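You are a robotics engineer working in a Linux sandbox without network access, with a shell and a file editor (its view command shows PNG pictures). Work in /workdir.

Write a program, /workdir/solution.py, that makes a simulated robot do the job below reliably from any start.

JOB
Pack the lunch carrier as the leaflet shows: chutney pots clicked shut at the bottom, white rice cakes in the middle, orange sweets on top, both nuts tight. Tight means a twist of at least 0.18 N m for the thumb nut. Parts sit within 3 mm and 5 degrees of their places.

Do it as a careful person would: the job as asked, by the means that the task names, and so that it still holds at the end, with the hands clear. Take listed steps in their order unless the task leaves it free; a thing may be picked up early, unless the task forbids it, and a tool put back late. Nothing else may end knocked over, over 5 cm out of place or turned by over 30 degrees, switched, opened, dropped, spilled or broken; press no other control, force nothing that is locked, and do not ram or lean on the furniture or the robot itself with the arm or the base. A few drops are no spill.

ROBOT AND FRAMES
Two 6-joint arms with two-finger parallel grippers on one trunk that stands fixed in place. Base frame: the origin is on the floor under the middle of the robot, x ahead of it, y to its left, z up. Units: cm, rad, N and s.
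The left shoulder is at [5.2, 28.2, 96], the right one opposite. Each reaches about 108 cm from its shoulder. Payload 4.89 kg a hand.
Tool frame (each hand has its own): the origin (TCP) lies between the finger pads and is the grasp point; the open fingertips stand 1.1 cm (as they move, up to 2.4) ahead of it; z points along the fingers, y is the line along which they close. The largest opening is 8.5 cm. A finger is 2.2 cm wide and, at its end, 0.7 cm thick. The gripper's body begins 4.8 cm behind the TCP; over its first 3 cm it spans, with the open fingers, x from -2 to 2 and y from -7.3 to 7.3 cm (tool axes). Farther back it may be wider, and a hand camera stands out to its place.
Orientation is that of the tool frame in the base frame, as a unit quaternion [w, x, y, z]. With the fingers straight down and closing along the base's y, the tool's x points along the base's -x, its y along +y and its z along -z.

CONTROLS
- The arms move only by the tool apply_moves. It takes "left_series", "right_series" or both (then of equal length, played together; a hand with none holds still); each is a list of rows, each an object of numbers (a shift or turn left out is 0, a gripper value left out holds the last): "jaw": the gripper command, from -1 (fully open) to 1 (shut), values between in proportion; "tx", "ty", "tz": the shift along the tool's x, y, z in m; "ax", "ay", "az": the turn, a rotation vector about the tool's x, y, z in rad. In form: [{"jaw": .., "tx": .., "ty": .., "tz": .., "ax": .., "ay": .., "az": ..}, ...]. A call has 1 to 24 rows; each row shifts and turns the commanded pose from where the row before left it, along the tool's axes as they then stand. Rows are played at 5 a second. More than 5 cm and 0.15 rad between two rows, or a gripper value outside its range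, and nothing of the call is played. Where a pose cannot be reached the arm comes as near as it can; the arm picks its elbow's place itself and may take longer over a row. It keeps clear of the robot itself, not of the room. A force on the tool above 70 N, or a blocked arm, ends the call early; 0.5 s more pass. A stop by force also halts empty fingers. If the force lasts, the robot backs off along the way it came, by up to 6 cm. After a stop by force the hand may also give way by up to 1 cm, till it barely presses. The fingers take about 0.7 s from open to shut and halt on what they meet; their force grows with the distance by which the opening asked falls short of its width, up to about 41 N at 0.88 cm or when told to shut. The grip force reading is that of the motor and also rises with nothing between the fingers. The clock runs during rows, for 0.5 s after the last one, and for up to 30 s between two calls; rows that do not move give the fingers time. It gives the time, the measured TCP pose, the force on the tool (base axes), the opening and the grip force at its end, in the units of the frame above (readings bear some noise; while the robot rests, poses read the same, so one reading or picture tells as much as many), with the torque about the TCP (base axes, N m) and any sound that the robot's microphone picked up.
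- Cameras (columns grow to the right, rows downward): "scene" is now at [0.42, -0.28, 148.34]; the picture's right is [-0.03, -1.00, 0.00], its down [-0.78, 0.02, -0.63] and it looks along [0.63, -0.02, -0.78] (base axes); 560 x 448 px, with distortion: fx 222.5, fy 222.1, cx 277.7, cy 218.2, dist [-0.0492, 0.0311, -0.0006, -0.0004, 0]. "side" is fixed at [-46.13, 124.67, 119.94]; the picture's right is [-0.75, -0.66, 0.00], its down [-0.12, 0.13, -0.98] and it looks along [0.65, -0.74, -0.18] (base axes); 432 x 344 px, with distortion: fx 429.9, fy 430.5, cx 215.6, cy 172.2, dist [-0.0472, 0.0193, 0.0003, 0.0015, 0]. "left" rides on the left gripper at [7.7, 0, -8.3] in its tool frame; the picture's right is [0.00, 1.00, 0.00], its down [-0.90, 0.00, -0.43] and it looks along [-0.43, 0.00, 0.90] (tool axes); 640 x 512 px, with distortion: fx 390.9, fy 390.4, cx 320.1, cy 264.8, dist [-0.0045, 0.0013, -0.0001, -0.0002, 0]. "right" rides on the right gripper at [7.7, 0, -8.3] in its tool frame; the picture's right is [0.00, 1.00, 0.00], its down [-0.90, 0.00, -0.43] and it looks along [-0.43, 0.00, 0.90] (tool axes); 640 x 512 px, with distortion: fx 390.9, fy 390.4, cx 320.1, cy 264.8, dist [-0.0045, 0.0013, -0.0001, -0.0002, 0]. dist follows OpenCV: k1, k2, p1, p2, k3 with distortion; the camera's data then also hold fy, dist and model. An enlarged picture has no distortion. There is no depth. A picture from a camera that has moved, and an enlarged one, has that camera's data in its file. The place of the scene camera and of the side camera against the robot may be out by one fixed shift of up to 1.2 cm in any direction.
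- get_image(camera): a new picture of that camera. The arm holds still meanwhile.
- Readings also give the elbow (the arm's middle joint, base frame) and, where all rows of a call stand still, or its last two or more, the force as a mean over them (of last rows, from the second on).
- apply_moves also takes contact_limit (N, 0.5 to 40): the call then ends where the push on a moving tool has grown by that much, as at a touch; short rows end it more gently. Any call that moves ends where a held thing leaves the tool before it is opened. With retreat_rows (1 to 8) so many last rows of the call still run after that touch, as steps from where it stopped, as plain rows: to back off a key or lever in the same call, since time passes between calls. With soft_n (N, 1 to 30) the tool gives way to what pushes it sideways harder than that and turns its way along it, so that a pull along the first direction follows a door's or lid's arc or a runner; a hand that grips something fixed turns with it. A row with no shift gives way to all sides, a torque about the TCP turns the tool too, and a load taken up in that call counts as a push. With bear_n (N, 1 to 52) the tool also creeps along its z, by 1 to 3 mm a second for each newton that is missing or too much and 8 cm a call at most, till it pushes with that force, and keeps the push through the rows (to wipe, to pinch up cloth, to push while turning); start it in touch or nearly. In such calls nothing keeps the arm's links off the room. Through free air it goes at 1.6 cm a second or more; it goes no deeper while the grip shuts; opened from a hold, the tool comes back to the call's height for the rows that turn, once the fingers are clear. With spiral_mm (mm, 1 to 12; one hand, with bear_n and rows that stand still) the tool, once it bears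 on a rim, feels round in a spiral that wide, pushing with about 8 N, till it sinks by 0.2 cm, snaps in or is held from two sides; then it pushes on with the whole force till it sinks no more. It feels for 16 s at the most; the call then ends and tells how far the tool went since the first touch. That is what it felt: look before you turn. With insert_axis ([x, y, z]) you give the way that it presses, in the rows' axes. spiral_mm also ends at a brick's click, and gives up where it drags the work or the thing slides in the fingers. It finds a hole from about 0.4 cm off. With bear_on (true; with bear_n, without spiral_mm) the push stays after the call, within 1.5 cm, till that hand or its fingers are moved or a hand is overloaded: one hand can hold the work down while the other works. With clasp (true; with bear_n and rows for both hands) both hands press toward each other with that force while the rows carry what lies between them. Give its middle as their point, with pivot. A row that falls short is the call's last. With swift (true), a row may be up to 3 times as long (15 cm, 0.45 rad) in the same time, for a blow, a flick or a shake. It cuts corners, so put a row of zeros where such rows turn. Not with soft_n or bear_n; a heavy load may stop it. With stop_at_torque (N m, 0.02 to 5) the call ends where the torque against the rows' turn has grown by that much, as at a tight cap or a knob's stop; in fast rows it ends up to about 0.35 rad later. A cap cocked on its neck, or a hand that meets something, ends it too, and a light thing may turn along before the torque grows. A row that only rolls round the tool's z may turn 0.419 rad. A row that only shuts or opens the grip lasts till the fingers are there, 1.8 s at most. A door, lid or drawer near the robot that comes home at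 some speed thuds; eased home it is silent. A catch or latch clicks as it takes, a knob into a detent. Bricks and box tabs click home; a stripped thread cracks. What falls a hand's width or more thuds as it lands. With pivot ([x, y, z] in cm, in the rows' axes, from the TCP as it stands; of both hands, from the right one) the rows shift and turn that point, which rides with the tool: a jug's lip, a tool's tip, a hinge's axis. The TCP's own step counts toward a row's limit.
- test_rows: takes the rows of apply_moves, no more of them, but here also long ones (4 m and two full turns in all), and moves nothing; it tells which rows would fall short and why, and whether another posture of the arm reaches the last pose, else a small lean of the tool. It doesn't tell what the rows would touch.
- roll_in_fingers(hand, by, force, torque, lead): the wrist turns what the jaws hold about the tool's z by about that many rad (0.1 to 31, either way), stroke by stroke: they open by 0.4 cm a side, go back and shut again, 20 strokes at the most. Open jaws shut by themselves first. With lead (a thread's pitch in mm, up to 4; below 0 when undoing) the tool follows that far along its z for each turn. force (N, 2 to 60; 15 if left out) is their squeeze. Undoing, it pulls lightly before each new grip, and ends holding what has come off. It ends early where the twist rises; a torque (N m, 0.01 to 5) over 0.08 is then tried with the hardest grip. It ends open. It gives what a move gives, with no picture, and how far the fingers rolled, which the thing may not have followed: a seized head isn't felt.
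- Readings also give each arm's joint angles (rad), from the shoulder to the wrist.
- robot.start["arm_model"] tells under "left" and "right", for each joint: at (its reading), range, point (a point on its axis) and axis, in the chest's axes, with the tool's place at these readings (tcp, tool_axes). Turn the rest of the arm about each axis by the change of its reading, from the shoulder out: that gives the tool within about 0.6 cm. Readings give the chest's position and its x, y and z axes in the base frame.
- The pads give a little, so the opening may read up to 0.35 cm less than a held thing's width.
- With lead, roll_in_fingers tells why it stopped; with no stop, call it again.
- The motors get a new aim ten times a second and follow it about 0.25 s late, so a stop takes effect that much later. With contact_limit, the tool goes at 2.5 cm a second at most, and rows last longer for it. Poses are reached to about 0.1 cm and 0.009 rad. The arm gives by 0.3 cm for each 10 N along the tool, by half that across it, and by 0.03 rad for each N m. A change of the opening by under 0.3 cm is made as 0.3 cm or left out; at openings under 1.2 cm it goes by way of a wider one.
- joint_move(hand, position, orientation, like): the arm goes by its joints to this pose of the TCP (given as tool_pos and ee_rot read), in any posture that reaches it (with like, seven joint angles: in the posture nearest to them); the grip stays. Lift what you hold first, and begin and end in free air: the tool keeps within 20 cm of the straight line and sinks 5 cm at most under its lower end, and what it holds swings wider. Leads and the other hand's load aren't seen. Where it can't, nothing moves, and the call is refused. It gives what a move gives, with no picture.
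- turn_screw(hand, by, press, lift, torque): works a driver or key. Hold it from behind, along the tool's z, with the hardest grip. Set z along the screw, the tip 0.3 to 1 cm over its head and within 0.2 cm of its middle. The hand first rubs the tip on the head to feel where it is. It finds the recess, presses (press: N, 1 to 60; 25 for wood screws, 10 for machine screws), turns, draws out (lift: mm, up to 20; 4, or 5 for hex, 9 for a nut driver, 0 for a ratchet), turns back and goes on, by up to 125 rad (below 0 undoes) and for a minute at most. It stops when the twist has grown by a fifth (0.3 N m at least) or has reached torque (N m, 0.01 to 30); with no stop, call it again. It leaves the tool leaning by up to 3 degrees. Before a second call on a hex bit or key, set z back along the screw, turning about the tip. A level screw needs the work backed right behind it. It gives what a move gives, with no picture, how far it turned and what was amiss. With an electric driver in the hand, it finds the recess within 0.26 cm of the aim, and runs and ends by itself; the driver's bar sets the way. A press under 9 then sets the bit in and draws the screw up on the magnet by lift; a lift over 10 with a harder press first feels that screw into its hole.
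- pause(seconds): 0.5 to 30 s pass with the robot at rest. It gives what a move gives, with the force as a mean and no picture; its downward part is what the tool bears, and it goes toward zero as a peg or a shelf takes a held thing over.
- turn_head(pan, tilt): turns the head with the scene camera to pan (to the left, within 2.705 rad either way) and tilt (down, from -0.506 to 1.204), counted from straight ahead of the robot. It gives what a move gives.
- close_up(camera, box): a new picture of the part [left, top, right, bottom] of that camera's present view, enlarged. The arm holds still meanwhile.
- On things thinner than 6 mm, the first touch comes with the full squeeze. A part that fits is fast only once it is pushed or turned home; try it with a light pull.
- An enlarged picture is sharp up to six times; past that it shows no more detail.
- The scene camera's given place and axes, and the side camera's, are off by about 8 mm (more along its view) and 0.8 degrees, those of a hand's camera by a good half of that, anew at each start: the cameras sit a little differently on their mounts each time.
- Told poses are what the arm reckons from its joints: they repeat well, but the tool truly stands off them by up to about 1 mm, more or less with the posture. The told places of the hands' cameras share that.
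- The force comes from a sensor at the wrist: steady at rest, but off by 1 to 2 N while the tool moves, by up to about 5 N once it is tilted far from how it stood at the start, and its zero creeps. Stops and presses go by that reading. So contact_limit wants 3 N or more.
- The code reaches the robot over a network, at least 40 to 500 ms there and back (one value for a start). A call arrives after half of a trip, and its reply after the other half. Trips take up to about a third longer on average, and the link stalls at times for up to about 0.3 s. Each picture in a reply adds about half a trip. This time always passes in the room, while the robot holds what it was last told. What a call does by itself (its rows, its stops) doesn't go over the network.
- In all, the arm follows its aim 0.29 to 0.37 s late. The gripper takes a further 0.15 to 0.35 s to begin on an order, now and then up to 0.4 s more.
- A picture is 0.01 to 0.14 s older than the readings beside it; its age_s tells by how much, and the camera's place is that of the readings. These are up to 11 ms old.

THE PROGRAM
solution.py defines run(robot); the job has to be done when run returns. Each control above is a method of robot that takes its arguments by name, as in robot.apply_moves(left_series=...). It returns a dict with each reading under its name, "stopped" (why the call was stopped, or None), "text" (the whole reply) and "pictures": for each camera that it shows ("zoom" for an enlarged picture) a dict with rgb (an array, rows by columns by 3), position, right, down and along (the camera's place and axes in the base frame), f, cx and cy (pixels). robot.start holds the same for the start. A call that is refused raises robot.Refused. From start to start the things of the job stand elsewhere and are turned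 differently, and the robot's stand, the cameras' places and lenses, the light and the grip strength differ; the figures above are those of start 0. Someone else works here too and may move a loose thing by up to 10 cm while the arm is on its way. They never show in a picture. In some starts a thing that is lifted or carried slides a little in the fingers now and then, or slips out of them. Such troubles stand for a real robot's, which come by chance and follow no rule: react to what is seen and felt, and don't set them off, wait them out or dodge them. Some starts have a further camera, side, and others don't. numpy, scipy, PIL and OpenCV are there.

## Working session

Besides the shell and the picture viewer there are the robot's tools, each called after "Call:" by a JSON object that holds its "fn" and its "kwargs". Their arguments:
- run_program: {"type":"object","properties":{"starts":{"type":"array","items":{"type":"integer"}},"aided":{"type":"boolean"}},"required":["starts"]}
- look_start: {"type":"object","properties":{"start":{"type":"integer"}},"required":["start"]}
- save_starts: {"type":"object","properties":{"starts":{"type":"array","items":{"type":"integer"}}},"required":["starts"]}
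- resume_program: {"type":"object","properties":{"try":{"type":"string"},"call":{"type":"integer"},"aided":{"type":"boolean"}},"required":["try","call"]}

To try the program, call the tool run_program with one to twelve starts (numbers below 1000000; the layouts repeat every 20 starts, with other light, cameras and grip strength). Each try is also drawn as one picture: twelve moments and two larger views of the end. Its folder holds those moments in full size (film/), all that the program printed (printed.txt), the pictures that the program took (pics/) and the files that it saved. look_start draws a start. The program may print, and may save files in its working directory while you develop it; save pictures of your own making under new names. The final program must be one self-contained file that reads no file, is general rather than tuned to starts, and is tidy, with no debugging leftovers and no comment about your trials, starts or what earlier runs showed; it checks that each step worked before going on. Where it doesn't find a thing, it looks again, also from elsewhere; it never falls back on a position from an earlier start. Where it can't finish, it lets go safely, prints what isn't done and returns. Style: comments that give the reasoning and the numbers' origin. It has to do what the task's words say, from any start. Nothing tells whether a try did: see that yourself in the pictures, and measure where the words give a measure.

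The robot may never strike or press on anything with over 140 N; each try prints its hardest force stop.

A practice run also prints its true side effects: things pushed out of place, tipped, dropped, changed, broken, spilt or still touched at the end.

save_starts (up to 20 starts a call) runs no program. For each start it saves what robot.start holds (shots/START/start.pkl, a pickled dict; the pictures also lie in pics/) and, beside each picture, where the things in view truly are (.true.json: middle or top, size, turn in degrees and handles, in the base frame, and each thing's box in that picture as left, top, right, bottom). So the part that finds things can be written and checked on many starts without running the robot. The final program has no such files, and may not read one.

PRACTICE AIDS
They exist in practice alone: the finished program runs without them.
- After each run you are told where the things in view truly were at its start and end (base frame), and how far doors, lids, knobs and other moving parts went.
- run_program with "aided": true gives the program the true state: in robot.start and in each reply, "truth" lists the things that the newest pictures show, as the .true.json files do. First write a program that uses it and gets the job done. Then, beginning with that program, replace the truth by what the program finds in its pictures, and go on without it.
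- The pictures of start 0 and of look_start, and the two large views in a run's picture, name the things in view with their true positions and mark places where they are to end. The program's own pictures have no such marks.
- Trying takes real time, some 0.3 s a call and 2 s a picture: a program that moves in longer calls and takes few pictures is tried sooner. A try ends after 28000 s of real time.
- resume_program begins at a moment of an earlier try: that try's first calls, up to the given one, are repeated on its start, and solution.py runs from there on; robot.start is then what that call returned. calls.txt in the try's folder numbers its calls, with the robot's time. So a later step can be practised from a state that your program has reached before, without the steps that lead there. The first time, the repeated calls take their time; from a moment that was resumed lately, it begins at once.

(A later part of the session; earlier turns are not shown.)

```bash
cd /workdir && cat src/d_arm.py src/e_plan.py
```

```text
# ---------------------------------------------------------------- one arm

OPEN = 8.5
# Link lengths, from the arm model: TCP to wrist, wrist link, the wrist's sideways offset
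# from the plane of the arm, upper arm and forearm.
TO_WRIST, WRIST_LINK, WRIST_OFFSET, UPPER_ARM, FOREARM = 24.2, 10.0, 13.4, 42.5, 39.2


class Arm:
    """Turns goals in the base frame into rows. Rows count from the commanded pose, not from
    the measured one, so that is kept track of here, as aim."""

    def __init__(self, robot, side):
        self.robot, self.side, self.reply = robot, side, robot.start
        self.base = np.add(robot.start["arm_model"][side]["point"][0], robot.start["chest position"])
        self.aim = self.pose
        self.camera = Camera()
        self.held, self.held_at = None, None    # the part in the fingers and its pose in the tool frame
        self.taken_from = None                  # and the pose at which it was picked up
        self.heard = ""

    def read(self, name):
        return self.reply[f"{self.side}_{name}"]

    @property
    def pose(self):
        w, x, y, z = self.read("ee_rot")
        return pose(self.read("tool_pos"), Rotation.from_quat([x, y, z, w]).as_rotvec())

    @property
    def width(self):
        return self.read("grip_width")

    def bearing(self, T):
        """The direction, seen from above, in which the arm points for these tool poses."""
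        x, y, _ = np.moveaxis(T[..., :3, 3] - TO_WRIST * T[..., :3, 2] - self.base, -1, 0)
        return np.arctan2(y, x) + np.sign(self.base[1]) * np.arcsin(np.minimum(WRIST_OFFSET / np.hypot(x, y), 1))

    def posture(self, T, tool_spheres):
        """For many tool poses: the reach that is left (negative if none), the last joint's angle,
        and the spheres of the hand, the wrist and the forearm's outer half."""
        bearing = self.bearing(T)
        ahead = np.column_stack([np.cos(bearing), np.sin(bearing), 0 * bearing])
        left = np.cross((0, 0, 1), ahead)
        link = np.cross(T[:, :3, 2], left)
        link /= np.linalg.norm(link, axis=1, keepdims=True)
        wrist = T[:, :3, 3] - TO_WRIST * T[:, :3, 2]
        knee = wrist - WRIST_LINK * link
        end = knee + np.sign(self.base[1]) * WRIST_OFFSET * left
        out, up = ((end - self.base) * ahead).sum(1), end[:, 2] - self.base[2]
        stretch = np.hypot(out, up)
        slope = np.arctan2(up, out) - np.arccos(np.clip(
            (stretch ** 2 + FOREARM ** 2 - UPPER_ARM ** 2) / (2 * stretch * FOREARM), -1, 1))
        forearm = np.cos(slope)[:, None] * ahead + np.outer(np.sin(slope), (0, 0, 1))
        roll = np.arctan2((link * T[:, :3, 1]).sum(1), -(link * T[:, :3, 0]).sum(1))
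        links = [np.linspace(a, b, 4, axis=1) for a, b in
                 ((wrist + 2 * link, knee), (knee + 0.15 * (knee - end), end), (end, end - 20 * forearm))]
        middles = np.concatenate([tool_spheres[:, :3] @ T[:, :3, :3].transpose(0, 2, 1) + T[:, None, :3, 3], *links], 1)
        # The last joint stops at 3.05 rad.
        spare = np.where((stretch > 30) & (np.abs(roll) < 2.9), UPPER_ARM + FOREARM - stretch, -1)
        return spare, roll, middles, np.r_[tool_spheres[:, 3], np.full(12, 4.6)]

    def line(self, A, B, step=4.0):
        """Poses from A to B, no further apart than a row may be. The hand turns the way round
        that keeps the last joint off its end stop."""
        ends = []
        for T in (A, B):
            yaw = self.bearing(T) + wrap(heading(T @ FINGERS_DOWN) - self.bearing(T))
            ends.append(np.r_[T[:3, 3], yaw, turn_of(level((0, 0, 0), -yaw) @ T @ FINGERS_DOWN)])
        change = ends[1] - ends[0]
        count = int(max(np.linalg.norm(change[:3]) / step, np.linalg.norm(change[3:]) / 0.135)) + 1
        return [level(q[:3], q[3]) @ pose(turn=q[4:]) @ FINGERS_DOWN for q in np.linspace(*ends, count + 1)[1:]]

    def take_reply(self, reply):
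        self.reply = reply
        self.heard += str(reply.get("heard", ""))
        if self.held:
            self.held.T = self.pose @ self.held_at
        return reply["stopped"] or ("out of reach" if "out of reach" in reply["text"] else None)

    def play(self, rows, **options):
        return self.take_reply(self.robot.apply_moves(**{f"{self.side}_series": rows}, **options))

    def move(self, *goals, step=4.0, feel=None):
        """Straight lines through the goals. With feel it ends at a push of that many newtons,
        and tells whether it did; any other stop is trouble."""
        path = [self.aim]
        for goal in goals:
            path += self.line(path[-1], goal, step)
        path.append(path[-1])   # a still row lets the arm catch up before a picture or reading
        rows = [dict(zip(("tx", "ty", "tz", "ax", "ay", "az"), map(float, np.r_[T[:3, 3] / 100, turn_of(T)])))
                for T in (inv(A) @ B for A, B in zip(path, path[1:]))]
        for chunk in (rows[k:k + 24] for k in range(0, len(rows), 24)):
            stopped = self.play(chunk, **({"contact_limit": feel} if feel and len(chunk) > 1 else {}))
            if stopped and "as much as was asked" in stopped:
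                # The aim stays on the line, as far along as the tool got.
                way = path[-1][:3, 3] - path[0][:3, 3]
                self.aim = min(path, key=lambda T: np.linalg.norm(T[:3, 3] - self.pose[:3, 3]))
                self.aim = pose(way * ((self.pose - self.aim)[:3, 3] @ way) / (way @ way + 1e-9)) @ self.aim
                return True
            if stopped:
                self.aim = self.pose
                raise Trouble(f"{self.side} arm: {stopped}")
        self.aim = path[-1]
        return False

    def settle(self, goal, point=(0, 0, 0)):
        """Brings a point of the tool frame to where goal has it, making up for the millimetre
        by which the arm stops short of its aim."""
        self.move(goal, step=1.0)
        for _ in range(2):
            short = carry(goal, point) - carry(self.pose, point)
            if np.linalg.norm(short[:2]) > 0.035:
                self.move(pose(np.clip(0.8 * short, -0.3, 0.3)) @ self.aim)

    def sink(self, depth, feel, step=0.5):
        return self.move(raised(self.aim, -depth), step=step, feel=feel)

    def jaws(self, width):
        """The fingers halt where a light thing gives way before them; then the order is repeated."""
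        for _ in range(4):
            if not self.play([{"jaw": float(1 - 2 * width / OPEN)}]):
                return
            self.aim = self.pose

    def look(self, scale=1.0):
        fingers = hand_spheres(self.width)
        fingers[:, :3] = carry(self.pose, fingers[:, :3])
        return View(self.robot.get_image(camera=self.side)["pictures"][self.side], self.camera, fingers, scale)


# ---------------------------------------------------------------- grasps and clear paths

class Grip:
    """Openings of the jaws: wide on the way down, asked to hold, the part's width, and loose to
    let go inside the carrier. tip is the fingertips' height above the part's underside."""

    def __init__(self, wide, asked, width, loose, tip, y=0.0, yaws=(0.0, np.pi)):
        self.wide, self.asked, self.width, self.loose = wide, asked, width, loose
        self.tip, self.y, self.yaws = tip, y, yaws

    def tool(self, yaw, lean):
        """The tool's pose in the part's frame. A leaning finger (2.2 wide) dips one corner, so
        it is raised by that much and grips nearer to that corner."""
        aside = np.clip(2 * lean, -0.6, 0.6)
        height = self.tip + (1.1 - abs(aside)) * np.sin(abs(lean))
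        return hand_pose((0, self.y, height), yaw, lean) @ pose((-aside, 0, -fingertip(self.width)))


ROUND = np.radians(np.arange(0, 360, 10))
GRIPS = {
    TIN: Grip(2.5, 0.0, 0.43, 1.6, 2.1, y=6.05),        # by the wall, half way between the eyelets
    LID: Grip(3.5, 0.0, 1.55, 3.0, 1.25, yaws=ROUND),   # by the knob
    HANDLE: Grip(3.0, 0.0, 1.3, 2.6, 3.3),              # by the bar
    POT: Grip(5.4, 3.7, 4.0, 4.7, 1.0, yaws=[0]),
    CAP: Grip(5.8, 4.3, 4.6, 5.3, 0.3, yaws=[0]),
    NUT: Grip(4.0, 2.0, 2.6, 3.4, 0.9, yaws=[0]),
    # Food dents from 7 N on: these openings press it with about 2 N.
    CAKE: Grip(6.0, 4.3, 4.35, 5.4, 0.55, yaws=[0]),
    SWEET: Grip(5.2, 4.03, 4.15, 4.8, 0.7, yaws=[0]),
}


def alike(kind, T):
    """The poses in which a part of this kind looks the same as at T."""
    return [T @ level((0, 0, 0), yaw) for yaw in (np.arange(0, 6, kind.period) if kind.period else ROUND)]


def load_spheres(kind, T):
    """The underside of a carried part as spheres."""
    grid = plan_grid((0, 0), kind.radius, 0.8, 1.0)
    points = carry(T, grid[depth_outside(kind.blocks, grid[..., :2]) < -0.2])
    return np.column_stack([points, np.full(len(points), 0.9)])


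def gaps(middles, radii, obstacles, within=3.0):
    """For each obstacle and each set of spheres, the room between them, counted up to within."""
    room = np.full((len(obstacles), *middles.shape[:2]), within)
    for gap, obstacle in zip(room, obstacles):
        off = np.abs(middles - obstacle.T[:3, 3]) - radii[:, None] - within
        near = (np.maximum(off[..., 0], off[..., 1]) < obstacle.kind.radius) & (off[..., 2] < obstacle.kind.height)
        gap[near] = obstacle.distance(middles[near]) - np.broadcast_to(radii, near.shape)[near]
    return np.minimum(room.min(2), within)


def awkwardness(arm, poses, width, obstacles, margin=0.1):
    """A cost for each tool pose that grows as things come close; infinite if it cannot be taken."""
    spare, roll, middles, radii = arm.posture(poses, hand_spheres(width))
    cost, within = np.full(len(poses), np.inf), spare > 1
    room = gaps(middles[within], radii, obstacles)
    cost[within] = np.where(room > margin, 0.5 / np.maximum(room, margin) - 0.5 / 3, np.inf).sum(0)
    return cost + 0.03 * roll ** 2 + 0.2 * np.maximum(5 - spare, 0)


def plan_transfer(arms, part, goals, obstacles, leans):
    """The least awkward way to take the part to one of the goals: (cost, arm, the part's pose,
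    the tool's pose in the part's frame, goal). Nothing on the table overhangs, so a hand that
    has room at a grasp also has room straight above it."""
    grip, starts = GRIPS[part.kind], alike(part.kind, part.T)
    others = [other for other in obstacles if other is not part]
    best = (np.inf, None, None, None, None)
    for lean, arm in itertools.product(sorted(leans, key=abs), arms):
        price = 4 * abs(lean)
        if price > best[0] or not goals:
            break
        grasps = np.array([grip.tool(yaw, lean) for yaw in grip.yaws])
        costs = []
        for places, width, rise in ((starts, grip.wide, 6), (goals, grip.loose, 17 if part.kind is TIN else 8)):
            poses = (np.array(places)[:, None] @ grasps).reshape(-1, 4, 4)
            cost = awkwardness(arm, poses, width, others)
            cost[arm.posture(raised(poses, rise), np.zeros((0, 4)))[0] < 1] = np.inf
            costs.append(cost.reshape(len(places), len(grasps)))
        total = price + costs[0].min(0) + costs[1].min(0)
        k = total.argmin()
        if total[k] < best[0]:
            best = (total[k], arm, starts[costs[0][:, k].argmin()], grasps[k], goals[costs[1][:, k].argmin()])
    return best


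def plan_path(arm, goal, width, obstacles, hub):
    """Waypoints for the shortest way up, across and down that keeps clear; where there is none,
    the hand goes by way of the hub, a place in free air where it can turn."""
    spheres = hand_spheres(width)
    if arm.held:
        spheres = np.vstack([spheres, load_spheres(arm.held.kind, arm.held_at)])
    obstacles = [other for other in obstacles if other is not arm.held]

    def clear(poses, margin):
        spare, _, middles, radii = arm.posture(np.array(poses), spheres)
        return (spare > 0.4) & (gaps(middles, radii, obstacles, margin).min(0) >= margin)

    for margin, by_hub in itertools.product((1.5, 0.25), (False, True)):
        ends = [[raised(T, up) for up in (0, 2, 4, 6, 9, 12, 16, 20, 25)] for T in (arm.aim, goal)]
        ends = [list(itertools.compress(poses, clear(poses, margin))) for poses in ends]
        for up, over in sorted(itertools.product(*ends), key=lambda pair: pair[0][2, 3] + pair[1][2, 3]):
            way = [up, *(pose(hub - T[:3, 3]) @ T for T in (up, over) if by_hub), over]
            if clear([T for A, B in zip(way, way[1:]) for T in arm.line(A, B, 1.5)], margin).all():
                return way + [goal]
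    raise Trouble(f"no clear way for the {arm.side} arm")
```

```bash
cd /workdir && cat src/f_job.py
```

```text
# ---------------------------------------------------------------- the workplace

FLAT = np.array([0.3, 0.3, 0, 0, 0, 0.05])      # how far a standing thing may be from where it is thought
SEEN = 0.5                                      # agreement above which a thing counts as seen


def flat(kind):
    return FLAT * (1, 1, 1, 1, 1, kind.period > 0)


def viewpoint(target, yaw, lean, distance):
    """The tool pose at which the hand's camera has the target in its middle."""
    return hand_pose(target, yaw, lean) @ pose(-np.array([7.7, 0, -8.3]) - distance * np.array([-0.43, 0, 0.9]))


class Bench:
    """What stands where, and the two arms that move among it."""

    def __init__(self, robot):
        self.robot = robot
        self.arms = [Arm(robot, "left"), Arm(robot, "right")]
        self.table, self.walls = None, []
        self.parts = []     # all that has been found
        self.stack = []     # the frame and what has been put on it, in order
        self.busy = None    # the arm that is over the table; the other one is parked

    def all(self, kind):
        return [part for part in self.parts if part.kind is kind]

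    def loose(self, kind):
        return [part for part in self.all(kind) if part not in self.stack]

    @property
    def top(self):
        """The uppermost part that is threaded on both rods, or the frame."""
        return [part for part in self.stack if part.kind.period][-1]

    @property
    def obstacles(self):
        return [self.table, *self.walls, *self.parts]

    def air(self, height):
        """The space just over the table, as a thing to keep out of."""
        return Part(Kind("air", 1, [block(height, half=self.table.kind.blocks[0][2:4])], None, 0), self.table.T)

    def set_table(self, table):
        """The table stands in a corner. Behind its far left edge is a wall, from which a light switch
        stands out; behind its far right edge is a counter with a kettle on it."""
        self.table, self.walls = table, []
        half = np.array(table.kind.blocks[0][2:4])
        for outward in np.diag(-np.sign(inv(table.T)[:2, 3])):
            steps = [(-2.5, 200)] if table.T[1, :2] @ outward > 0 else [(0.5, 19), (5, 200)]
            slabs = [block(top, half=100 - 80 * np.abs(outward), at=outward * (half + 20 + gap)) for gap, top in steps]
            self.walls.append(Part(Kind("wall", 1, slabs, None, 0), table.T))

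    # ---- moving about

    def go(self, arm, goal, height=3.5):
        """Takes the hand to goal, crossing no lower than height, above the low things on the table."""
        if self.busy not in (None, arm):
            self.park(self.busy)
        self.busy = arm
        hub = self.table.T[:3, 3] + (-22, 0.2 * arm.base[1], 32)
        way = plan_path(arm, goal, arm.width, self.obstacles + [self.air(height)], hub)
        arm.move(*way, step=3.0 if arm.held else 4.5)

    def rest(self, arm):
        return hand_pose(self.table.T[:3, 3] + (-38, 1.05 * arm.base[1], 36), 0)

    def park(self, arm):
        self.go(arm, self.rest(arm))
        self.busy = None

    def view(self, arm, target, distance, yaw, lean, height=3.5):
        """A picture of target from the clear pose nearest to this yaw and lean, or None."""
        choices = np.array(list(itertools.product(np.radians(np.arange(-180, 180, 15)), np.radians((-25, -12, 0, 12, 25)))))
        poses = np.array([viewpoint(target, *choice, distance) for choice in choices])
        cost = awkwardness(arm, poses, arm.width, self.obstacles + [self.air(height)], margin=2.0)
        cost += wrap(choices[:, 0] - yaw) ** 2 + 10 * (choices[:, 1] - lean) ** 2
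        if np.isinf(cost.min()):
            return None
        self.go(arm, poses[cost.argmin()], height)
        return arm.look()

    # ---- finding things

    def overview(self, arm, yaw):
        """Pictures of the table's middle and of its quarters on this arm's side, from above
        everything that stands on it."""
        arm.jaws(OPEN)
        half = np.array(self.table.kind.blocks[0][2:4])
        targets = [carry(self.table.T, (*(half * share), 0)) for share in
                   ((0, 0), (0.5, 0.5), (0.5, -0.5), (-0.5, -0.5), (-0.5, 0.5))]
        views = [self.view(arm, target, 47, yaw, -0.3, LEAFLET.height - 2) for target in sorted(targets, key=lambda p: -p[0])
                 if (target - self.table.T[:3, 3])[1] * np.sign(arm.base[1]) > -10]
        return [view for view in views if view]

    def calibrate(self, arm):
        """Finds how the hand's camera truly sits, and the table's height, from the tins seen from
        all round. Threading the rods needs about a millimetre; the told mount is out by up to ten."""
        views = self.overview(arm, 0.0)
        arm.camera.table_tint = learn_table_tint(views, self.table)
        tins = [Part(TIN, T) for _, T in propose(TIN, views, self.table, TIN.count)]
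        freedom = (1, 1, 2, 0, 0, 0.2)
        adjust(tins, views, freedom, (12, 9, 6, 4, 3, 2), cameras=[arm.camera])
        tins = [tin for tin in tins if agreement(tin, views) > SEEN]
        if not tins:
            raise Trouble("no tin in sight")
        nearest = min(tins, key=lambda tin: tin.T[0, 3])
        ahead = arm.bearing(nearest.T)
        for yaw, lean in ((-2.1, 0), (-1.0, 0.2), (0, -0.44), (1.0, 0), (2.1, 0)):
            views.append(self.view(arm, carry(nearest.T, (0, 0, 4)), 29, ahead + yaw, lean, ROD_TOP + 1))
        views = [view for view in views if view]
        for reaches in ((12, 9, 6, 4), (3, 2, 1.5, 1.5)):
            adjust(tins, views, freedom, reaches, cameras=[arm.camera])
            for view in views:
                view.mask_fingers()
        if agreement(nearest, views) < 0.65:
            raise Trouble(f"the pictures of the {arm.side} camera do not agree")
        return views, np.mean([tin.T[2, 3] for tin in tins])

    def prepare(self):
        # The usual 75 cm of a table serve until its height has been measured.
        self.set_table(find_table([View(self.robot.start["pictures"]["scene"], Camera())], 75.0))
        for arm in self.arms:
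            arm.move(raised(arm.aim, max(0, self.rest(arm)[2, 3] - 4 - arm.aim[2, 3])), self.rest(arm))
        (left, left_z), (right, right_z) = (self.calibrate(arm) for arm in self.arms)
        self.set_table(find_table(left + right, (left_z + right_z) / 2))
        self.take_stock(left + right)

    def stand(self, kind, T):
        """The pose T, at the height of what lies under it: the tray's floor or the table."""
        on_tray = kind in GRIPS and any(depth_outside(TRAY.blocks, carry(inv(tray.T), T[:3, 3])[:2]) < 0 for tray in self.all(TRAY))
        return level((*T[:2, 3], self.table.T[2, 3] + FLOOR * on_tray), heading(T))

    def take_stock(self, views):
        """Finds the carrier and then all loose things afresh."""
        if self.stack:
            self.find_carrier(views)
        self.parts = list(self.stack)
        for kind in KINDS:
            wanted = kind.count - len(self.all(kind))
            rated = []
            for score, T in propose(kind, views, self.table, kind.count + 3) if wanted else ():
                part = Part(kind, self.stand(kind, T))
                rated.append((locate(part, views, flat(kind), self.parts), score, part))
            for agreed, score, part in sorted(rated, key=lambda r: -r[0] - r[1]):
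                if agreed > SEEN and agreed + score > 1 and len(self.all(kind)) < kind.count:
                    self.parts.append(part)
        if not self.stack:
            if not self.all(FRAME):
                raise Trouble("the frame is not in sight")
            # The far rod is counted first: it gets the nut that its arm can reach.
            self.stack = self.all(FRAME)
            self.top.T = level(self.top.T[:3, 3], wrap(heading(self.top.T), np.pi))

    def find_carrier(self, views):
        """Finds it by its uppermost disc, which may be one that has just slid down the rods."""
        discs = [part for part in self.stack if part.kind in (FRAME, TIN, LID)][-1:]
        discs += [Part(kind, self.stack[0].T @ level(offset))
                  for kind, _, offset in STEPS[len(self.stack) - 1:][:1] if kind in (TIN, LID)]
        rated = [(SEEN, None)]
        for disc in discs:
            shelf = Part(self.table.kind, raised(self.table.T, disc.T[2, 3] - self.table.T[2, 3]))
            for _, T in [(0, disc.T)] + propose(disc.kind, views, shelf, 5):
                # A moved carrier is taken to have turned by less than a quarter turn.
                found = Part(disc.kind, level(T[:3, 3], heading(disc.T) + wrap(heading(T) - heading(disc.T), np.pi)))
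                rated.append((locate(found, views, FLAT), found.T @ inv(disc.T)))
        shift = max(rated, key=first)[1]
        if shift is None:
            raise Trouble("the carrier is not in sight")
        self.shift_carrier(shift)

    def shift_carrier(self, shift):
        for part in self.stack:
            part.T = shift @ part.T

    def see(self, part, view, freedom, needed=SEEN):
        """Whether the part is seen near its supposed pose; if so, that is brought up to date."""
        supposed = part.T
        if locate(part, [view], freedom, self.parts) > needed:
            return True
        part.T = supposed
        return False

    def follow_carrier(self, view, freedom):
        """Brings the pose of the whole carrier up to date by a close picture of its top part."""
        top, supposed = self.top, self.top.T
        if not self.see(top, view, freedom):
            raise Trouble("the carrier is not where it was")
        shift, top.T = top.T @ inv(supposed), supposed
        self.shift_carrier(shift)

    def survey(self, yaw):
        self.take_stock([view for arm in self.arms for view in self.overview(arm, yaw)])


# ---------------------------------------------------------------- the job

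LEANS = np.radians((0, 10, -10, 20, -20, 30, -30, 40, -40, 50, -50))
IN_HAND = {TIN: (0.2, 0.1, 0.25, 0.02, 0.04, 0.02), LID: (0.2, 0.2, 0.2, 0.03, 0.03, 0.03),
           HANDLE: (0.25, 0.08, 0.25, 0.02, 0.04, 0.01)}
# The leaflet's steps: what goes on, onto the part of which step (0 is the frame), and where on it.
STEPS = [(TIN, 0, (0, 0, 0.6)), (POT, 1, (0, WELL_Y, FLOOR)), (POT, 1, (0, -WELL_Y, FLOOR)),
         (CAP, 2, (0, 0, 1.9)), (CAP, 3, (0, 0, 1.9)),
         (TIN, 0, (0, 0, 4.7)), (CAKE, 6, (0, WELL_Y, FLOOR)), (CAKE, 6, (0, -WELL_Y, FLOOR)),
         (TIN, 0, (0, 0, 8.8)), (SWEET, 9, (0, WELL_Y, FLOOR)), (SWEET, 9, (0, -WELL_Y, FLOOR)),
         (LID, 0, (0, 0, 12.8)), (HANDLE, 0, (0, 0, 13.6)), (NUT, 0, (ROD_X, 0, 14.6)), (NUT, 0, (-ROD_X, 0, 14.6))]


class Packer(Bench):

    def reach(self, arm, part, grasp):
        """Brings the open fingers round the part, after a last look from just above it."""
        grip = GRIPS[part.kind]
        above = max(part.kind.height + 2, 5.5) - grip.tip
        arm.jaws(grip.wide)
        self.go(arm, raised(part.T @ grasp, above))
        supposed = part.T
        if not self.see(part, arm.look(), flat(part.kind)) or apart(part.T, supposed) > 0.6:
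            raise Trouble(f"the {part.kind.name} is not where it was")
        arm.settle(raised(part.T @ grasp, above))
        if arm.sink(above, feel=5):
            raise Trouble(f"the fingers met something on the way to the {part.kind.name}")

    def pick(self, arm, part, grasp):
        grip = GRIPS[part.kind]
        self.reach(arm, part, grasp)
        for asked in grip.asked - 0.05 * np.arange(5):
            # Food is gripped no harder than needed. The jaws make no small steps, so they start afresh.
            arm.jaws(asked)
            if arm.read("gripper_force") > 1.0:
                break
            arm.jaws(grip.loose)
        if abs(arm.width - grip.width) > 0.2:
            raise Trouble(f"the fingers missed the {part.kind.name}")
        arm.held, arm.held_at, arm.taken_from = part, inv(arm.pose) @ part.T, part.T
        arm.move(raised(arm.aim, 2), step=0.7)
        self.check_hold(arm)

    def check_hold(self, arm):
        """Measures how the part sits in the fingers now. So close up, half the pixels are plenty,
        and faint edges in the hand's shadow stand out better."""
        part, view = arm.held, arm.look(0.5)
        if abs(arm.width - GRIPS[part.kind].width) > 0.2:
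            raise Trouble(f"the {part.kind.name} has slipped out")
        others = [other for other in self.parts if other is not part]
        firm, slid = Part(part.kind, part.T), Part(part.kind, part.T)
        agreed, fit = max((locate(firm, [view], flat(part.kind) / 6, others), firm),
                          (locate(slid, [view], IN_HAND.get(part.kind, (0.3, 0.06, 0.3, 0, 0, 0)), others) - 0.2, slid), key=first)
        if agreed > SEEN:
            part.T, arm.held_at = fit.T, inv(arm.pose) @ fit.T

    def let_go(self, arm, rise):
        part, arm.held = arm.held, None
        arm.jaws(GRIPS[part.kind].loose)
        arm.move(raised(arm.aim, rise), step=1.5)

    def free_spots(self, part):
        """Poses on the near side of the table with the most room all round."""
        grid = plan_grid(self.table.T[:2, 3], self.table.kind.radius, self.table.T[2, 3], 3.0).reshape(-1, 3)
        grid = grid[(grid[:, 0] < self.table.T[0, 3] - 5) & (self.table.distance(grid) < 0.01)]
        spots = np.array([level(p, yaw) for p in grid for yaw in np.arange(0, part.kind.period + 0.01, np.pi / 8)])
        rim = load_spheres(part.kind, np.eye(4))[::2, :3]
        points = rim @ spots[:, :3, :3].transpose(0, 2, 1) + spots[:, None, :3, 3]
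        room = [-2 * depth_outside(self.table.kind.blocks, carry(inv(self.table.T), points)[..., :2])]
        room += [depth_outside(other.kind.blocks, carry(inv(other.T), points)[..., :2]) - 5 * (other.kind in (FRAME, LEAFLET))
                 for other in self.parts if other is not part]
        room = np.min(room, axis=(0, 2))
        return [T for k in np.argsort(-room)[:4] if room[k] > 2.5 for T in alike(part.kind, spots[k])]

    def set_aside(self, part, limit):
        """Takes a part to a free spot, if that is less awkward than limit; tells whether it did."""
        cost, arm, start, grasp, goal = plan_transfer(self.arms, part, self.free_spots(part), self.obstacles, LEANS)
        if cost < limit:
            part.T = start
            self.pick(arm, part, grasp)
            self.set_down(arm, goal)
        return cost < limit

    def set_down(self, arm, goal):
        part = arm.held
        self.go(arm, raised(goal @ inv(arm.held_at), 5.5))
        self.check_hold(arm)
        self.lower(arm, goal, 5.5)
        self.let_go(arm, 6)
        part.T = goal

    def clear_ground(self):
        """Moves what the growing carrier would fence in, such as the handle that lies between it
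        and the leaflet."""
        full = Part(Kind("full carrier", 1, [block(ROD_TOP - 1, 6.2)], None, 0), self.stack[0].T)
        for part in self.parts:
            if part.kind in GRIPS and part not in self.stack and apart(part.T, full.T) < 18:
                later = plan_transfer(self.arms, part, alike(part.kind, raised(full.T, ROD_TOP + 3)), self.obstacles + [full], LEANS)[0]
                if later > 1.5:
                    self.set_aside(part, later - 1)

    def lower(self, arm, goal, height):
        """Sets the held part down by feel. The arm stops late, so the last stretch is slow."""
        part = arm.held
        arm.settle(raised(goal @ inv(arm.held_at), height), arm.held_at[:3, 3])
        if not arm.sink(height - 0.4, feel=4):
            arm.sink(0.55, feel=3, step=0.08)
        if part.T[2, 3] - goal[2, 3] > 0.25:
            raise Trouble(f"the {part.kind.name} does not go down")

    def fetch(self, kind, seat):
        """Picks up the handiest loose part of this kind in a grasp that suits the seat. Where that
        is hard, the part is set down on a free spot first, and taken anew."""
        for last_chance in (False, True):
            plans = [(*plan_transfer(self.arms, part, alike(kind, seat), self.obstacles, LEANS[:5]), part)
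                     for part in self.loose(kind)]
            if not plans:
                raise Trouble(f"no {kind.name} in sight")
            cost, arm, start, grasp, goal, part = min(plans, key=first)
            if cost < 4 or last_chance or not self.set_aside(part, cost - 1):
                break
        if np.isinf(cost):
            raise Trouble(f"no way to bring the {kind.name}")
        part.T = start
        self.pick(arm, part, grasp)
        return arm, part, goal

    def put(self, kind, base, offset):
        """Puts a part of this kind at offset from base, a part of the carrier."""
        arm, part, goal = self.fetch(kind, base.T @ level(offset))
        seat = inv(base.T) @ goal
        rods = self.stack[0].T[2, 3] + ROD_TOP - goal[2, 3]
        if base.kind is FRAME:
            heights = rods + 2.5, rods + 0.7 - (3.4 if kind is TIN else 0)
        else:
            heights = self.top.T[2, 3] + TIN.height + 2 - goal[2, 3], (1.6 if kind is CAP else 1.0)
        self.go(arm, raised(goal @ inv(arm.held_at), heights[0]))
        self.check_hold(arm)
        view = arm.look()
        self.follow_carrier(view, (0.12, 0.12, 0, 0, 0, 0.003))
        if base is not self.top:
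            self.see(base, view, (0.05, 0.05, 0, 0, 0, 0), needed=0.7)
        arm.settle(raised(base.T @ seat @ inv(arm.held_at), heights[0]), arm.held_at[:3, 3])
        if arm.sink(heights[0] - heights[1], feel=4):
            raise Trouble(f"the {kind.name} met something over its place")
        self.check_hold(arm)
        self.lower(arm, base.T @ seat, heights[1])
        self.let_go(arm, 7)
        self.parts.remove(part)

    def in_place(self, kind, base, offset):
        """Looks down on the carrier, and adds the part to it if it is seen in its place."""
        arm, frame = self.busy, self.stack[0]
        arm.jaws(OPEN)
        yaw = heading(arm.aim @ FINGERS_DOWN)
        yaw += wrap(heading(frame.T) + np.pi / 2 - yaw, np.pi)      # a rod on either side of the fingers
        view = self.view(arm, carry(frame.T, (0, 0, ROD_TOP)), 21, yaw, -0.44)
        part = Part(kind, base.T @ level(offset))
        if not kind.period:
            self.follow_carrier(view, FLAT / 2)
        if not self.see(part, view, flat(kind)):
            return False
        self.parts.append(part)
        self.see(frame, view, FLAT / 3, needed=0.7)     # the eyelets have a millimetre of play on the rods
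        if apart(part.T, base.T @ level(offset)) < 0.22 or base is frame:
            self.stack.append(part)
        return part in self.stack

    def press_shut(self, arm, cap):
        arm.jaws(0)
        on_top = hand_pose(carry(cap.T, (0, 0, CAP.height + fingertip(0))), heading(arm.aim @ FINGERS_DOWN))
        self.go(arm, raised(on_top, 3))
        arm.settle(raised(on_top, 0.6))
        for force, depth in ((25, 2.2), (40, 3.2)):
            arm.sink(depth, feel=force, step=0.1)
            arm.move(raised(on_top, 0.6), step=0.5)
            if "snap" in arm.heard:
                return
        raise Trouble("the pot lid did not click")

    def turn_nut(self, nut, angle):
        """Screws the nut down by this angle, or until it is tight; tells whether it is."""
        cost, arm, nut.T, grasp, _ = plan_transfer(self.arms, nut, alike(NUT, nut.T), self.obstacles, [0])
        self.reach(arm, nut, grasp)
        stopped = None
        while angle > 1 and not stopped:
            stopped = arm.take_reply(self.robot.roll_in_fingers(hand=arm.side, by=min(angle, 30), torque=0.25, lead=1.0))
            rolled = arm.reply["fingers rolled"]
            angle, nut.T = angle - rolled, raised(nut.T, -0.1 * rolled / (2 * np.pi))
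        arm.aim = arm.pose
        arm.move(raised(arm.aim, 5), step=1.5)
        return bool(stopped) and "torque asked" in stopped

    def recover(self, attempt):
        """Empties the hand, putting back what it holds, and looks at everything afresh."""
        arm = self.busy
        if arm.held and abs(arm.width - GRIPS[arm.held.kind].width) < 0.2:
            self.set_down(arm, arm.taken_from)
        else:
            arm.held = None
            arm.jaws(min(arm.width + 1, OPEN))
            arm.move(raised(arm.aim, 3), step=1.0)
        self.survey(0.8 * (attempt % 3 - 1))

    def do_step(self, kind, base, offset):
        for attempt in range(4):
            try:
                if attempt:
                    self.recover(attempt)
                    if self.in_place(kind, base, offset):
                        break
                if kind is TIN and len(self.stack) > 1:
                    self.clear_ground()
                self.put(kind, base, offset)
                if self.in_place(kind, base, offset):
                    break
                raise Trouble(f"the {kind.name} is not in its place")
            except Trouble as trouble:
                print(f"{trouble}; looking again")
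        else:
            raise Trouble(f"the {kind.name} could not be put on")
        if kind is CAP:
            self.press_shut(self.busy, self.stack[-1])
        if kind is NUT:
            self.turn_nut(self.stack[-1], 32)

    def pack(self):
        self.prepare()
        for kind, base, offset in STEPS[len(self.stack) - 1:]:
            for arm in self.arms:
                arm.heard = ""
            self.do_step(kind, self.stack[base], offset)
        for nut in self.stack[:-3:-1]:
            print("tight", self.turn_nut(nut, 25))
        self.park(self.busy)


def run(robot):
    Packer(robot).pack()
```

```bash
cd /workdir && for f in dev/build.sh dev/log.py dev/l.sh dev/lg.sh dev/tr.py dev/cr.py dev/fit.py dev/rz.py dev/sub.py dev/both.sh dev/fake.py; do echo "#### $f"; cat $f; done; ls runs | tail -12
```

```text
#### dev/build.sh
#!/bin/bash
cd /workdir; cat src/*.py > solution.py
if [ "$1" != final ]; then cat dev/log.py >> solution.py; [ -n "$1" ] && cat "$1" >> solution.py; fi
python3 -c "import solution"
#### dev/log.py


# ======== development logging (not part of the final program)
import pickle as _pk, time as _time, traceback as _tb
np.set_printoptions(precision=2, suppress=True, linewidth=200)
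_N={'frame':'carrier frame','tin':'lunch tin','handle':'carrier handle','sweet':'sweet ball'}
_S=dict(truth=None,n=0,t=0,fits=[],f=None)
def _log(*a):
    print('%4d %6.1f'%(_S['n'],_S['t']),*a,file=_S['f'],flush=True)
class _Spy:
    def __init__(s,r): s._r=r; s.start=r.start; s.Refused=r.Refused
    def __getattr__(s,name):
        def call(**k):
            r=getattr(s._r,name)(**k); _S['n']+=1; _S['t']=r.get('time',_S['t'])
            if r.get('pictures'):
                _S['truth']=r.get('truth')
                for c,p in r['pictures'].items(): p['n']='%03d_%s'%(_S['n'],c); p['truth']=r.get('truth')
            h='left' if 'left_series' in k or k.get('hand')=='left' else 'right'
            rows=k.get(h+'_series',[{}])
            if h+'_tool_pos' in r and (r['stopped'] or r.get('heard') or 'jaw' in rows[0] or 'contact_limit' in k or name!='apply_moves' or 'bear_n' in k or 'stop_at_torque' in k):
                _log('    ',name[:5],h[0],{a:b for a,b in k.items() if 'series' not in a and a!='hand'} or '',r[h+'_tool_pos'],'F',r[h+'_ft_force'],'Mz',r[h+'_moment'][2],'w',r[h+'_grip_width'],'g',r[h+'_gripper_force'],r.get('heard') or r.get('fingers rolled') or '',(r['stopped'] or '').split(': ')[-1][:50])
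            return r
        return call
_vi=View.__init__
def _vinit(s,picture,*a,**k):
    _vi(s,picture,*a,**k); s.n=picture.get('n'); s.truth=picture.get('truth')
View.__init__=_vinit
def _err(part,truth):
    T=[t for t in truth or [] if t['name']==_N.get(part.kind.name,part.kind.name)]
    if not T: return ''
    c=carry(part.T,(0,0,part.kind.height/2)); t=min(T,key=lambda t:np.linalg.norm(t['centre']-c))
    return 'err %s tilt %s'%(c-t['centre'],t['tilt'])+(' yaw %.1f'%np.degrees(wrap(heading(part.T)-np.radians(t['yaw']),np.pi)) if part.kind.period else '')
_loc=locate
def locate(part,views,freedom,others=(),**k):
    T0=part.T; q=_loc(part,views,freedom,others,**k); d=inv(T0)@part.T
    _S['fits'].append(dict(kind=part.kind.name,T0=T0,T=part.T,q=q,freedom=freedom,by=_tb.extract_stack()[-2].name,views=[(v.n,v.camera.mount,v.camera.table_tint,np.float32(v.fingers),v.truth,v.rgb.shape[1]/640) for v in views],others=[(o.kind.name,o.T) for o in others if o is not part]))
    if len(views)<4: _log('  fit',_tb.extract_stack()[-2].name,part.kind.name,'q %.2f'%q,'moved',d[:3,3],np.degrees(turn_of(d)).round(1),_err(part,views[-1].truth))
    return q
_pt=plan_transfer
def plan_transfer(arms,part,*a,**k):
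    t=_time.time(); r=_pt(arms,part,*a,**k)
    _log('  plan',part.kind.name,part.T[:2,3],'cost %.2f'%r[0],*([r[1].side,'lean %.0f'%np.degrees(np.arcsin(-r[3][2,0])),'yaw %.0f -> %.0f'%tuple(np.degrees(heading(T@r[3]@FINGERS_DOWN)) for T in(r[2],r[4])),r[4][:3,3]] if r[1] else []),'%.1fs'%(_time.time()-t))
    return r
def _wrap(cls,name,after=None):
    f=getattr(cls,name)
    def g(s,*a,**k):
        _log(name.upper(),*[getattr(x,'name',None) or x.kind.name for x in a if isinstance(x,(Kind,Part))])
        try: r=f(s,*a,**k)
        except Trouble as e: _log('!! TROUBLE in',name,e); raise
        if after: after(s,r,*a)
        return r
    setattr(cls,name,g)
def _dump(s):
    return dict(table=(s.table.T,s.table.kind.blocks),parts=[(p.kind.name,p.T) for p in s.parts],stack=[s.parts.index(p) for p in s.stack],cams=[(a.camera.mount,a.camera.table_tint,a.aim) for a in s.arms],busy=s.busy and s.arms.index(s.busy))
def _restore(s,d):
    s.set_table(Part(Kind('table',1,d['table'][1],None,0),d['table'][0])); K={k.name:k for k in KINDS}
    s.parts=[Part(K[k],T) for k,T in d['parts']]; s.stack=[s.parts[i] for i in d['stack']]; s.busy=None if d['busy'] is None else s.arms[d['busy']]
    for a,(m,t,aim) in zip(s.arms,d['cams']): a.camera.mount,a.camera.table_tint,a.aim=m,t,aim
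_ds=Packer.do_step; _CK={}
def _do(s,*a,**k):
    _CK[_S['n']]=_dump(s); _pk.dump(_CK,open('ck.pkl','wb')); return _ds(s,*a,**k)
Packer.do_step=_do
def _resume(run,n):
    Packer.prepare=lambda s,*a:_restore(s,_pk.load(open('/workdir/runs/%s/ck.pkl'%run,'rb'))[n]); _S['n']=n
for _n in('do_step','in_place','set_aside','survey','recover','prepare','turn_up'):
    if hasattr(Packer,_n): _wrap(Packer,_n)
_wrap(Bench,'calibrate',lambda s,r,a,*_:_log('  mount',a.camera.mount[:3,3],'z',r[1]))
_wrap(Bench,'take_stock',lambda s,r,*a:_log('  found',len(s.parts),*['%s%s'%(p.kind.name,p.T[:3,3].round(1)) for p in s.parts if p not in s.stack[1:]]))
def print(*a,**k):
    import builtins
    if 'file' in k: return builtins.print(*a,**k)
    builtins.print(_S['n'],*a); _log('!! PRINT',*a)
def _report(truth):
    by=lambda n:[t for t in truth if t['name']==n]
    P=lambda t:level(t['centre'],np.radians(t['yaw']))
    if not by('carrier frame'): return 'no frame'
    F=P(by('carrier frame')[0])@level((0,0,-7.5)); out=[]
    for t in truth:
        k=[k for k in GRIPS if _N.get(k.name,k.name)==t['name']]
        if not k: continue
        k=k[0]; c=carry(inv(F),t['centre'])-(0,0,k.height/2); seats=[np.zeros(3)]
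        for kk,b,o in STEPS: seats.append(seats[b]+o)
        d=min((c-s+(0,0,{NUT:.6,CAP:.1}.get(k,0)) for s,st in zip(seats[1:],STEPS) if st[0] is k),key=np.linalg.norm)
        out.append('%s %.2f%s'%(k.name.split()[-1],np.linalg.norm(d),'/t%d'%t['tilt'] if t['tilt'] else ''))
    return ' '.join(out)
_pa=Packer.pack
def _pack(s):
    r=_pa(s)
    if 'truth' in s.robot.start and len(s.stack)>12:
        T=[]; a=s.arms[1]; c=carry(s.stack[0].T,(0,0,6))
        for yaw,lean in ((-.7,.44),(.3,.44),(1.3,.44),(.3,-.44)):
            v=s.view(a,c,36,yaw,lean)
            for tr in (v.truth,s.robot.get_image(camera='scene')['truth'] if lean<0 else []):
                T=[u for u in T if not any(u['name']==t['name'] and np.linalg.norm(np.subtract(u['centre'],t['centre']))<1.5 for t in tr)]+list(tr)
        print('END',_report(T))
    return r
Packer.pack=_pack
_run=run
def run(robot):
    _S['f']=open('log.txt','w'); t=_time.time()
    try: _run(_Spy(robot))
    except Trouble as e: print('TROUBLE',e)
    finally:
        _pk.dump(_S['fits'],open('fits.pkl','wb')); _log('real %.0f s'%(_time.time()-t))
#### dev/l.sh
#!/bin/bash
/workdir/dev/lg.sh "$@" | grep -v -E " c[45] .*g [0-9.]+ $| plan |IN_PLACE|follow_carrier tin q 0.[89]" | sed 's/fit //; s/check_hold/hold/; s/moved //'
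#### dev/lg.sh
#!/bin/bash
# short view of a log: lg.sh run from to
awk -v a=${2:-0} -v b=${3:-99999} '$1>=a && $1<=b' /workdir/runs/$1/log.txt | grep -v -E "apply [lr]  \[.* g 0\.[0-9] +$" | sed -E "s/\{'contact_limit': ([0-9]+)\}/c\1/; s/the force on the tool changed.*/TOUCH/; s/ +/ /g; s/\[ /[/g; s/ \]/]/g; s/([0-9])\. /\1 /g; s/([0-9])\.\]/\1]/g; s/-0([] ])/0\1/g; s/ \[0 0 0\]//; s/ tilt 0//; s/^ ?([0-9]+) [0-9.]+/\1/; s/,//g; s/ apply//; s/ Mz -?0\.0[0-9]?//" | cut -c1-190
#### dev/tr.py
# changes of the truth over a run
import sys,pickle,numpy as np
F=pickle.load(open('runs/'+sys.argv[1]+'/fits.pkl','rb')); seen=set(); done=set()
for f in F:
    for v in f['views']:
        if v[0] in done: continue
        done.add(v[0]); out=[]
        for t in v[4] or []:
            k=(t['name'],tuple(t['centre']),t.get('tilt'),t.get('yaw'))
            if k not in seen and 'yaw' in t and (len(sys.argv)<4 or any(a in t['name'] for a in sys.argv[3:])): out.append('%s %s t%s y%.0f'%(k[0].split()[-1],*k[1:]))
            seen.add(k)
        if out and int(v[0].split('_')[0])>=int(sys.argv[2]): print(v[0],'; '.join(out))
#### dev/cr.py
# crops of fits: cr.py run:n:kind ...
import sys; sys.path.insert(0,'dev')
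from fit import *
ims=[]; S=int(os.environ.get('S',320)); cache={}
for a in sys.argv[1:]:
    w=a.split(':')
    if len(w)==3: run=w.pop(0)
    if run not in cache: cache[run]=fits(run)
    rod=w[1][:3]=='rod'
    f=[f for f in cache[run] if f['n']==int(w[0]) and ('frame' if rod else w[1]) in f['kind']][-1]
    p,V,O=setup(f); p.T=f['T0' if os.environ.get('PRE') else 'T']; v=V[-1]
    c=carry(p.T,(0,0,p.kind.height/2)); half=p.kind.radius*1.25+.7
    if rod: c=carry(p.T,(ROD_X*(1 if w[1][3]=='+' else -1),0,14.3)); half=1.5
    q=v.project(c); k=S/2/(half*v.focal[0]/carry(inv(v.T),c)[2]); M=np.array([[k,0,S/2-k*q[0]],[0,k,S/2-k*q[1]]])
    im=cv2.warpAffine(np.uint8(255*(v.rgb/255)**.8),M,(S,S),flags=cv2.INTER_CUBIC); _,px,n=outline(p,v,O)
    if len(px):
        for x,ok in zip(px,nearest_edges(v,px,n,.9+.04*v.focal[0]/np.linalg.norm(v.T[:3,3]-p.T[:3,3]))[1]):
            x=np.rint(M@[*x,1]).astype(int); cv2.rectangle(im,x.tolist(),(x+1).tolist(),(0,255,0) if ok else (255,0,255),-1)
    cv2.putText(im,'%s %d %s %.2f'%(run[9:],f['n'],f['by'],f['q']),(3,14),0,.45,(255,255,0)); ims.append(im)
mont(ims,min(len(ims),int(os.environ.get('C',4))))
#### dev/fit.py
import sys,time; sys.path.insert(0,'dev')
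from t_cal import *
KN={k.name:k for k in KINDS}
def fits(run):
    d='runs/'+run; F=pickle.load(open(d+'/fits.pkl','rb'))
    calls=[int(l.split()[0]) for l in open(d+'/calls.txt') if 'get_image' in l or 'close_up' in l]
    fs=[f for f in sorted(glob.glob(d+'/pics/*.png'),key=lambda f:int(os.path.basename(f).split('_')[0])) if '/000_' not in f]
    m=dict(zip(calls[::-1],fs[::-1]))
    for f in F: f['files']=[m.get(int(v[0].split('_')[0])) for v in f['views']]; f['n']=int(f['views'][-1][0].split('_')[0]); f['run']=run
    return F
def setup(f,scale=None):
    V=[]
    for (n,mount,tint,fing,truth,*sc),file in zip(f['views'],f['files']):
        c=Camera(); c.mount,c.table_tint=mount,tint; v=View(pic(file),c,fing,*([scale] if scale else sc)); v.truth=truth; V.append(v)
    return Part(KN[f['kind']],f['T0']),V,[Part(KN[k],T) for k,T in f['others'] if k in KN]
def terr(part,truth):
    T=[t for t in truth or [] if t['name']==NAME.get(part.kind.name,part.kind.name)]
    if not T: return np.full(5,np.nan)
    c=carry(part.T,(0,0,part.kind.height/2)); t=min(T,key=lambda t:np.linalg.norm(t['centre']-c))
    return np.r_[c-t['centre'],np.degrees(wrap(heading(part.T)-np.radians(t['yaw']),np.pi)) if part.kind.period else 0,t['tilt']]
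if __name__=='__main__':
    ims=[]; k=float(os.environ.get('K',1))
    for f in fits(sys.argv[1]):
        if str(f['n']) in sys.argv[2:] and len(f['views'])<4:
            p,V,O=setup(f); q=Part(p.kind,f['T'])
            for x in ((p,q) if not os.environ.get('AFTER') else (q,)):
                im=draw(V[-1],[x],k,O); cv2.putText(im,'%d %s %s %.2f'%(f['n'],f['by'],f['kind'],agreement(x,V,O)),(5,20),0,.6,(255,255,0),2); ims.append(im)
    mont(ims,int(os.environ.get('C',2)))
#### dev/rz.py
import sys; sys.path.insert(0,'dev')
from fit import *
def rz(PV,r0,z0,half=.6,xy=(0,0),span=(0,360),size=360):
    """edge energy in the (r,z) plane of a ring around xy"""
    n=61; R,Z=np.meshgrid(r0+np.linspace(-half,half,n),z0+np.linspace(half,-half,n)); tot=0; cnt=0
    for p,v in PV:
        gx,gy=cv2.Sobel(v.detail,cv2.CV_32F,1,0,ksize=1)/2,cv2.Sobel(v.detail,cv2.CV_32F,0,1,ksize=1)/2
        for flip in (1,-1):
          for a in np.radians(np.linspace(*span,24)):
            P=lambda a:carry(p.T,np.dstack([flip*(xy[0]+R*np.cos(a)),flip*(xy[1]+R*np.sin(a)),Z]))
            px=v.project(P(a)); 
            if not v.shows(px).all(): continue
            t=(v.project(P(a+.01))-px)[n//2,n//2]; t/=np.linalg.norm(t); nn=np.array([t[1],-t[0]])
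            S=lambda d:np.linalg.norm(v.sample(gx,px+d*nn,cv2.INTER_CUBIC)*nn[0]+v.sample(gy,px+d*nn,cv2.INTER_CUBIC)*nn[1],axis=2)
            s=S(0); tot=tot+(s>S(1.2))*(s>S(-1.2))*np.clip((s-2)/4,0,1); cnt+=1
    im=cv2.applyColorMap(np.uint8(np.clip(cv2.resize(tot/max(cnt,1),(size,size),interpolation=cv2.INTER_CUBIC)*300,0,255)),cv2.COLORMAP_TURBO)[:,:,::-1].copy()
    for d in np.arange(-half,half+.01,.2):
        a=int(np.clip((d+half)/2/half*(size-size/n)+size/n/2,0,size-1)); im[a,::5]=255; im[::5,a]=255
        cv2.putText(im,'%.1f'%(r0+d),(a+1,size-4),0,.4,(255,255,255)); cv2.putText(im,'%.1f'%(z0-d),(1,a-2),0,.4,(255,255,255))
    return im
#### dev/sub.py
def sub(f,a,b):
    f='/workdir/'+f; s=open(f).read(); assert s.count(a)==1,(f,a[:60],s.count(a)); open(f,'w').write(s.replace(a,b))
def cut(f,a,z,b):
    f='/workdir/'+f; s=open(f).read(); assert s.count(a)==1,(f,a[:60],s.count(a)); i=s.index(a); j=s.index(z,i+1) if z else len(s); open(f,'w').write(s[:i]+b+s[j:])
#### dev/both.sh
#!/bin/bash
export OMP_NUM_THREADS=1 OPENBLAS_NUM_THREADS=1; cd /workdir
python3 $1 $(seq 0 9) > tmp/a.txt 2>&1 & python3 $1 $(seq 10 14) 16 17 18 19 > tmp/b.txt 2>&1; wait; cat tmp/a.txt tmp/b.txt
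#### dev/fake.py
import sys,time; sys.path.insert(0,'dev')
from data import *
G=lib(); globals().update(G)
np.set_printoptions(precision=1,suppress=True,linewidth=200)
class Fake:
    Refused=ValueError
    def __init__(s,n):
        s.start=pickle.load(open(f'shots/{n}/start.pkl','rb')); s.st=dict(s.start); s.T={}; s.rows=0
    def apply_moves(s,**k):
        h='left' if 'left_series' in k else 'right'; arm=s.P.arms[h=='right']; T=s.T.get(h,arm.pose)
        for r in k[h+'_series']:
            g=lambda *a:np.array([r.get(x,0) for x in a]); s.rows+=1
            assert np.linalg.norm(g('tx','ty','tz'))<=.05 and np.linalg.norm(g('ax','ay','az'))<=.42,r
            T=T@pose(g('tx','ty','tz')*100,g('ax','ay','az'))
            if 'jaw' in r:
                w=(1-r['jaw'])*4.25; gr=GRIPS.get(s.kind); s.st[h+'_grip_width']=gr.width if gr and abs(w-gr.asked)<.01 else w
        s.T[h]=T; s.st[h+'_tool_pos']=T[:3,3]; s.st[h+'_ee_rot']=np.roll(Rotation.from_matrix(T[:3,:3]).as_quat(),1)
        s.st[h+'_gripper_force']=5
        return dict(s.st,stopped=None,text='',heard='snap')
    def roll_in_fingers(s,**k): return dict(s.st,stopped='torque asked' if k['by']==25 else None,text='',**{'fingers rolled':min(k['by'],18 if k['by']!=25 else 6)})
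G['locate']=lambda *a,**k:1.; G['agreement']=lambda *a,**k:1.; Arm.look=lambda s:None; G['print']=lambda *a:out.append(str(a[0])) if a[0]!='tight' else 0
pt=plan_transfer; last={}
def ptl(arms,part,*a,**k):
    r=pt(arms,part,*a,**k); last[part]=r; return r
G['plan_transfer']=ptl
pick=Packer.pick
def pk(s,arm,part,grasp,*a):
    s.robot.kind=part.kind; r=last[part]
    out.append('%s%s %s%.0f %.1f'%('*' if sys._getframe(1).f_code.co_name=='set_aside' else '',part.kind.name.split()[-1][:4],arm.side[0].upper(),np.degrees(np.arcsin(-grasp[2,0]))+0,r[0])); pick(s,arm,part,grasp,*a)
Packer.pick=pk
def screw(s,arm,goal,h): s.lower(arm,goal,h); s.let_go(arm,7)
def rec(s,*a): raise KeyError
Packer.recover=rec
def world(s,n):
    f=f'tmp/table{n}.pkl'
    if not os.path.exists(f):
        import t_det; t=t_det.loadc(n)[2]; pickle.dump((t.T,t.kind.blocks),open(f,'wb'))
    T,b=pickle.load(open(f,'rb')); s.set_table(Part(Kind('table',1,b,None,0),T))
    for arm in s.arms: arm.move(s.rest(arm))
    out.append(str([len([1 for v in s.overview(a,0)]) for a in s.arms]))
    s.parts=[Part(KINDS[i],T) for i,T in pickle.load(open(f'tmp/parts{n}.pkl','rb'))]; s.stack=s.all(FRAME); s.top.T = level(s.top.T[:3, 3], wrap(heading(s.top.T), np.pi))
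Arm.look=lambda s,*a:1
if __name__=='__main__':
  for n in map(int,sys.argv[1:]):
    out=[]; R=Fake(n); R.kind=None; P=R.P=Packer(R); Packer.prepare=lambda s,*a:world(s,n); t=time.time()
    try: P.pack()
    except (Trouble,KeyError) as e: out.append('TROUBLE '+str(e))
    print(n,'|'.join(out),'rows',R.rows,'%.0fs'%(time.time()-t),flush=True)
021_start0
022_start0
023_start0
024_start0
025_start0
026_start0
027_start1
027_start11
027_start15
027_start17
027_start2
027_start3
```

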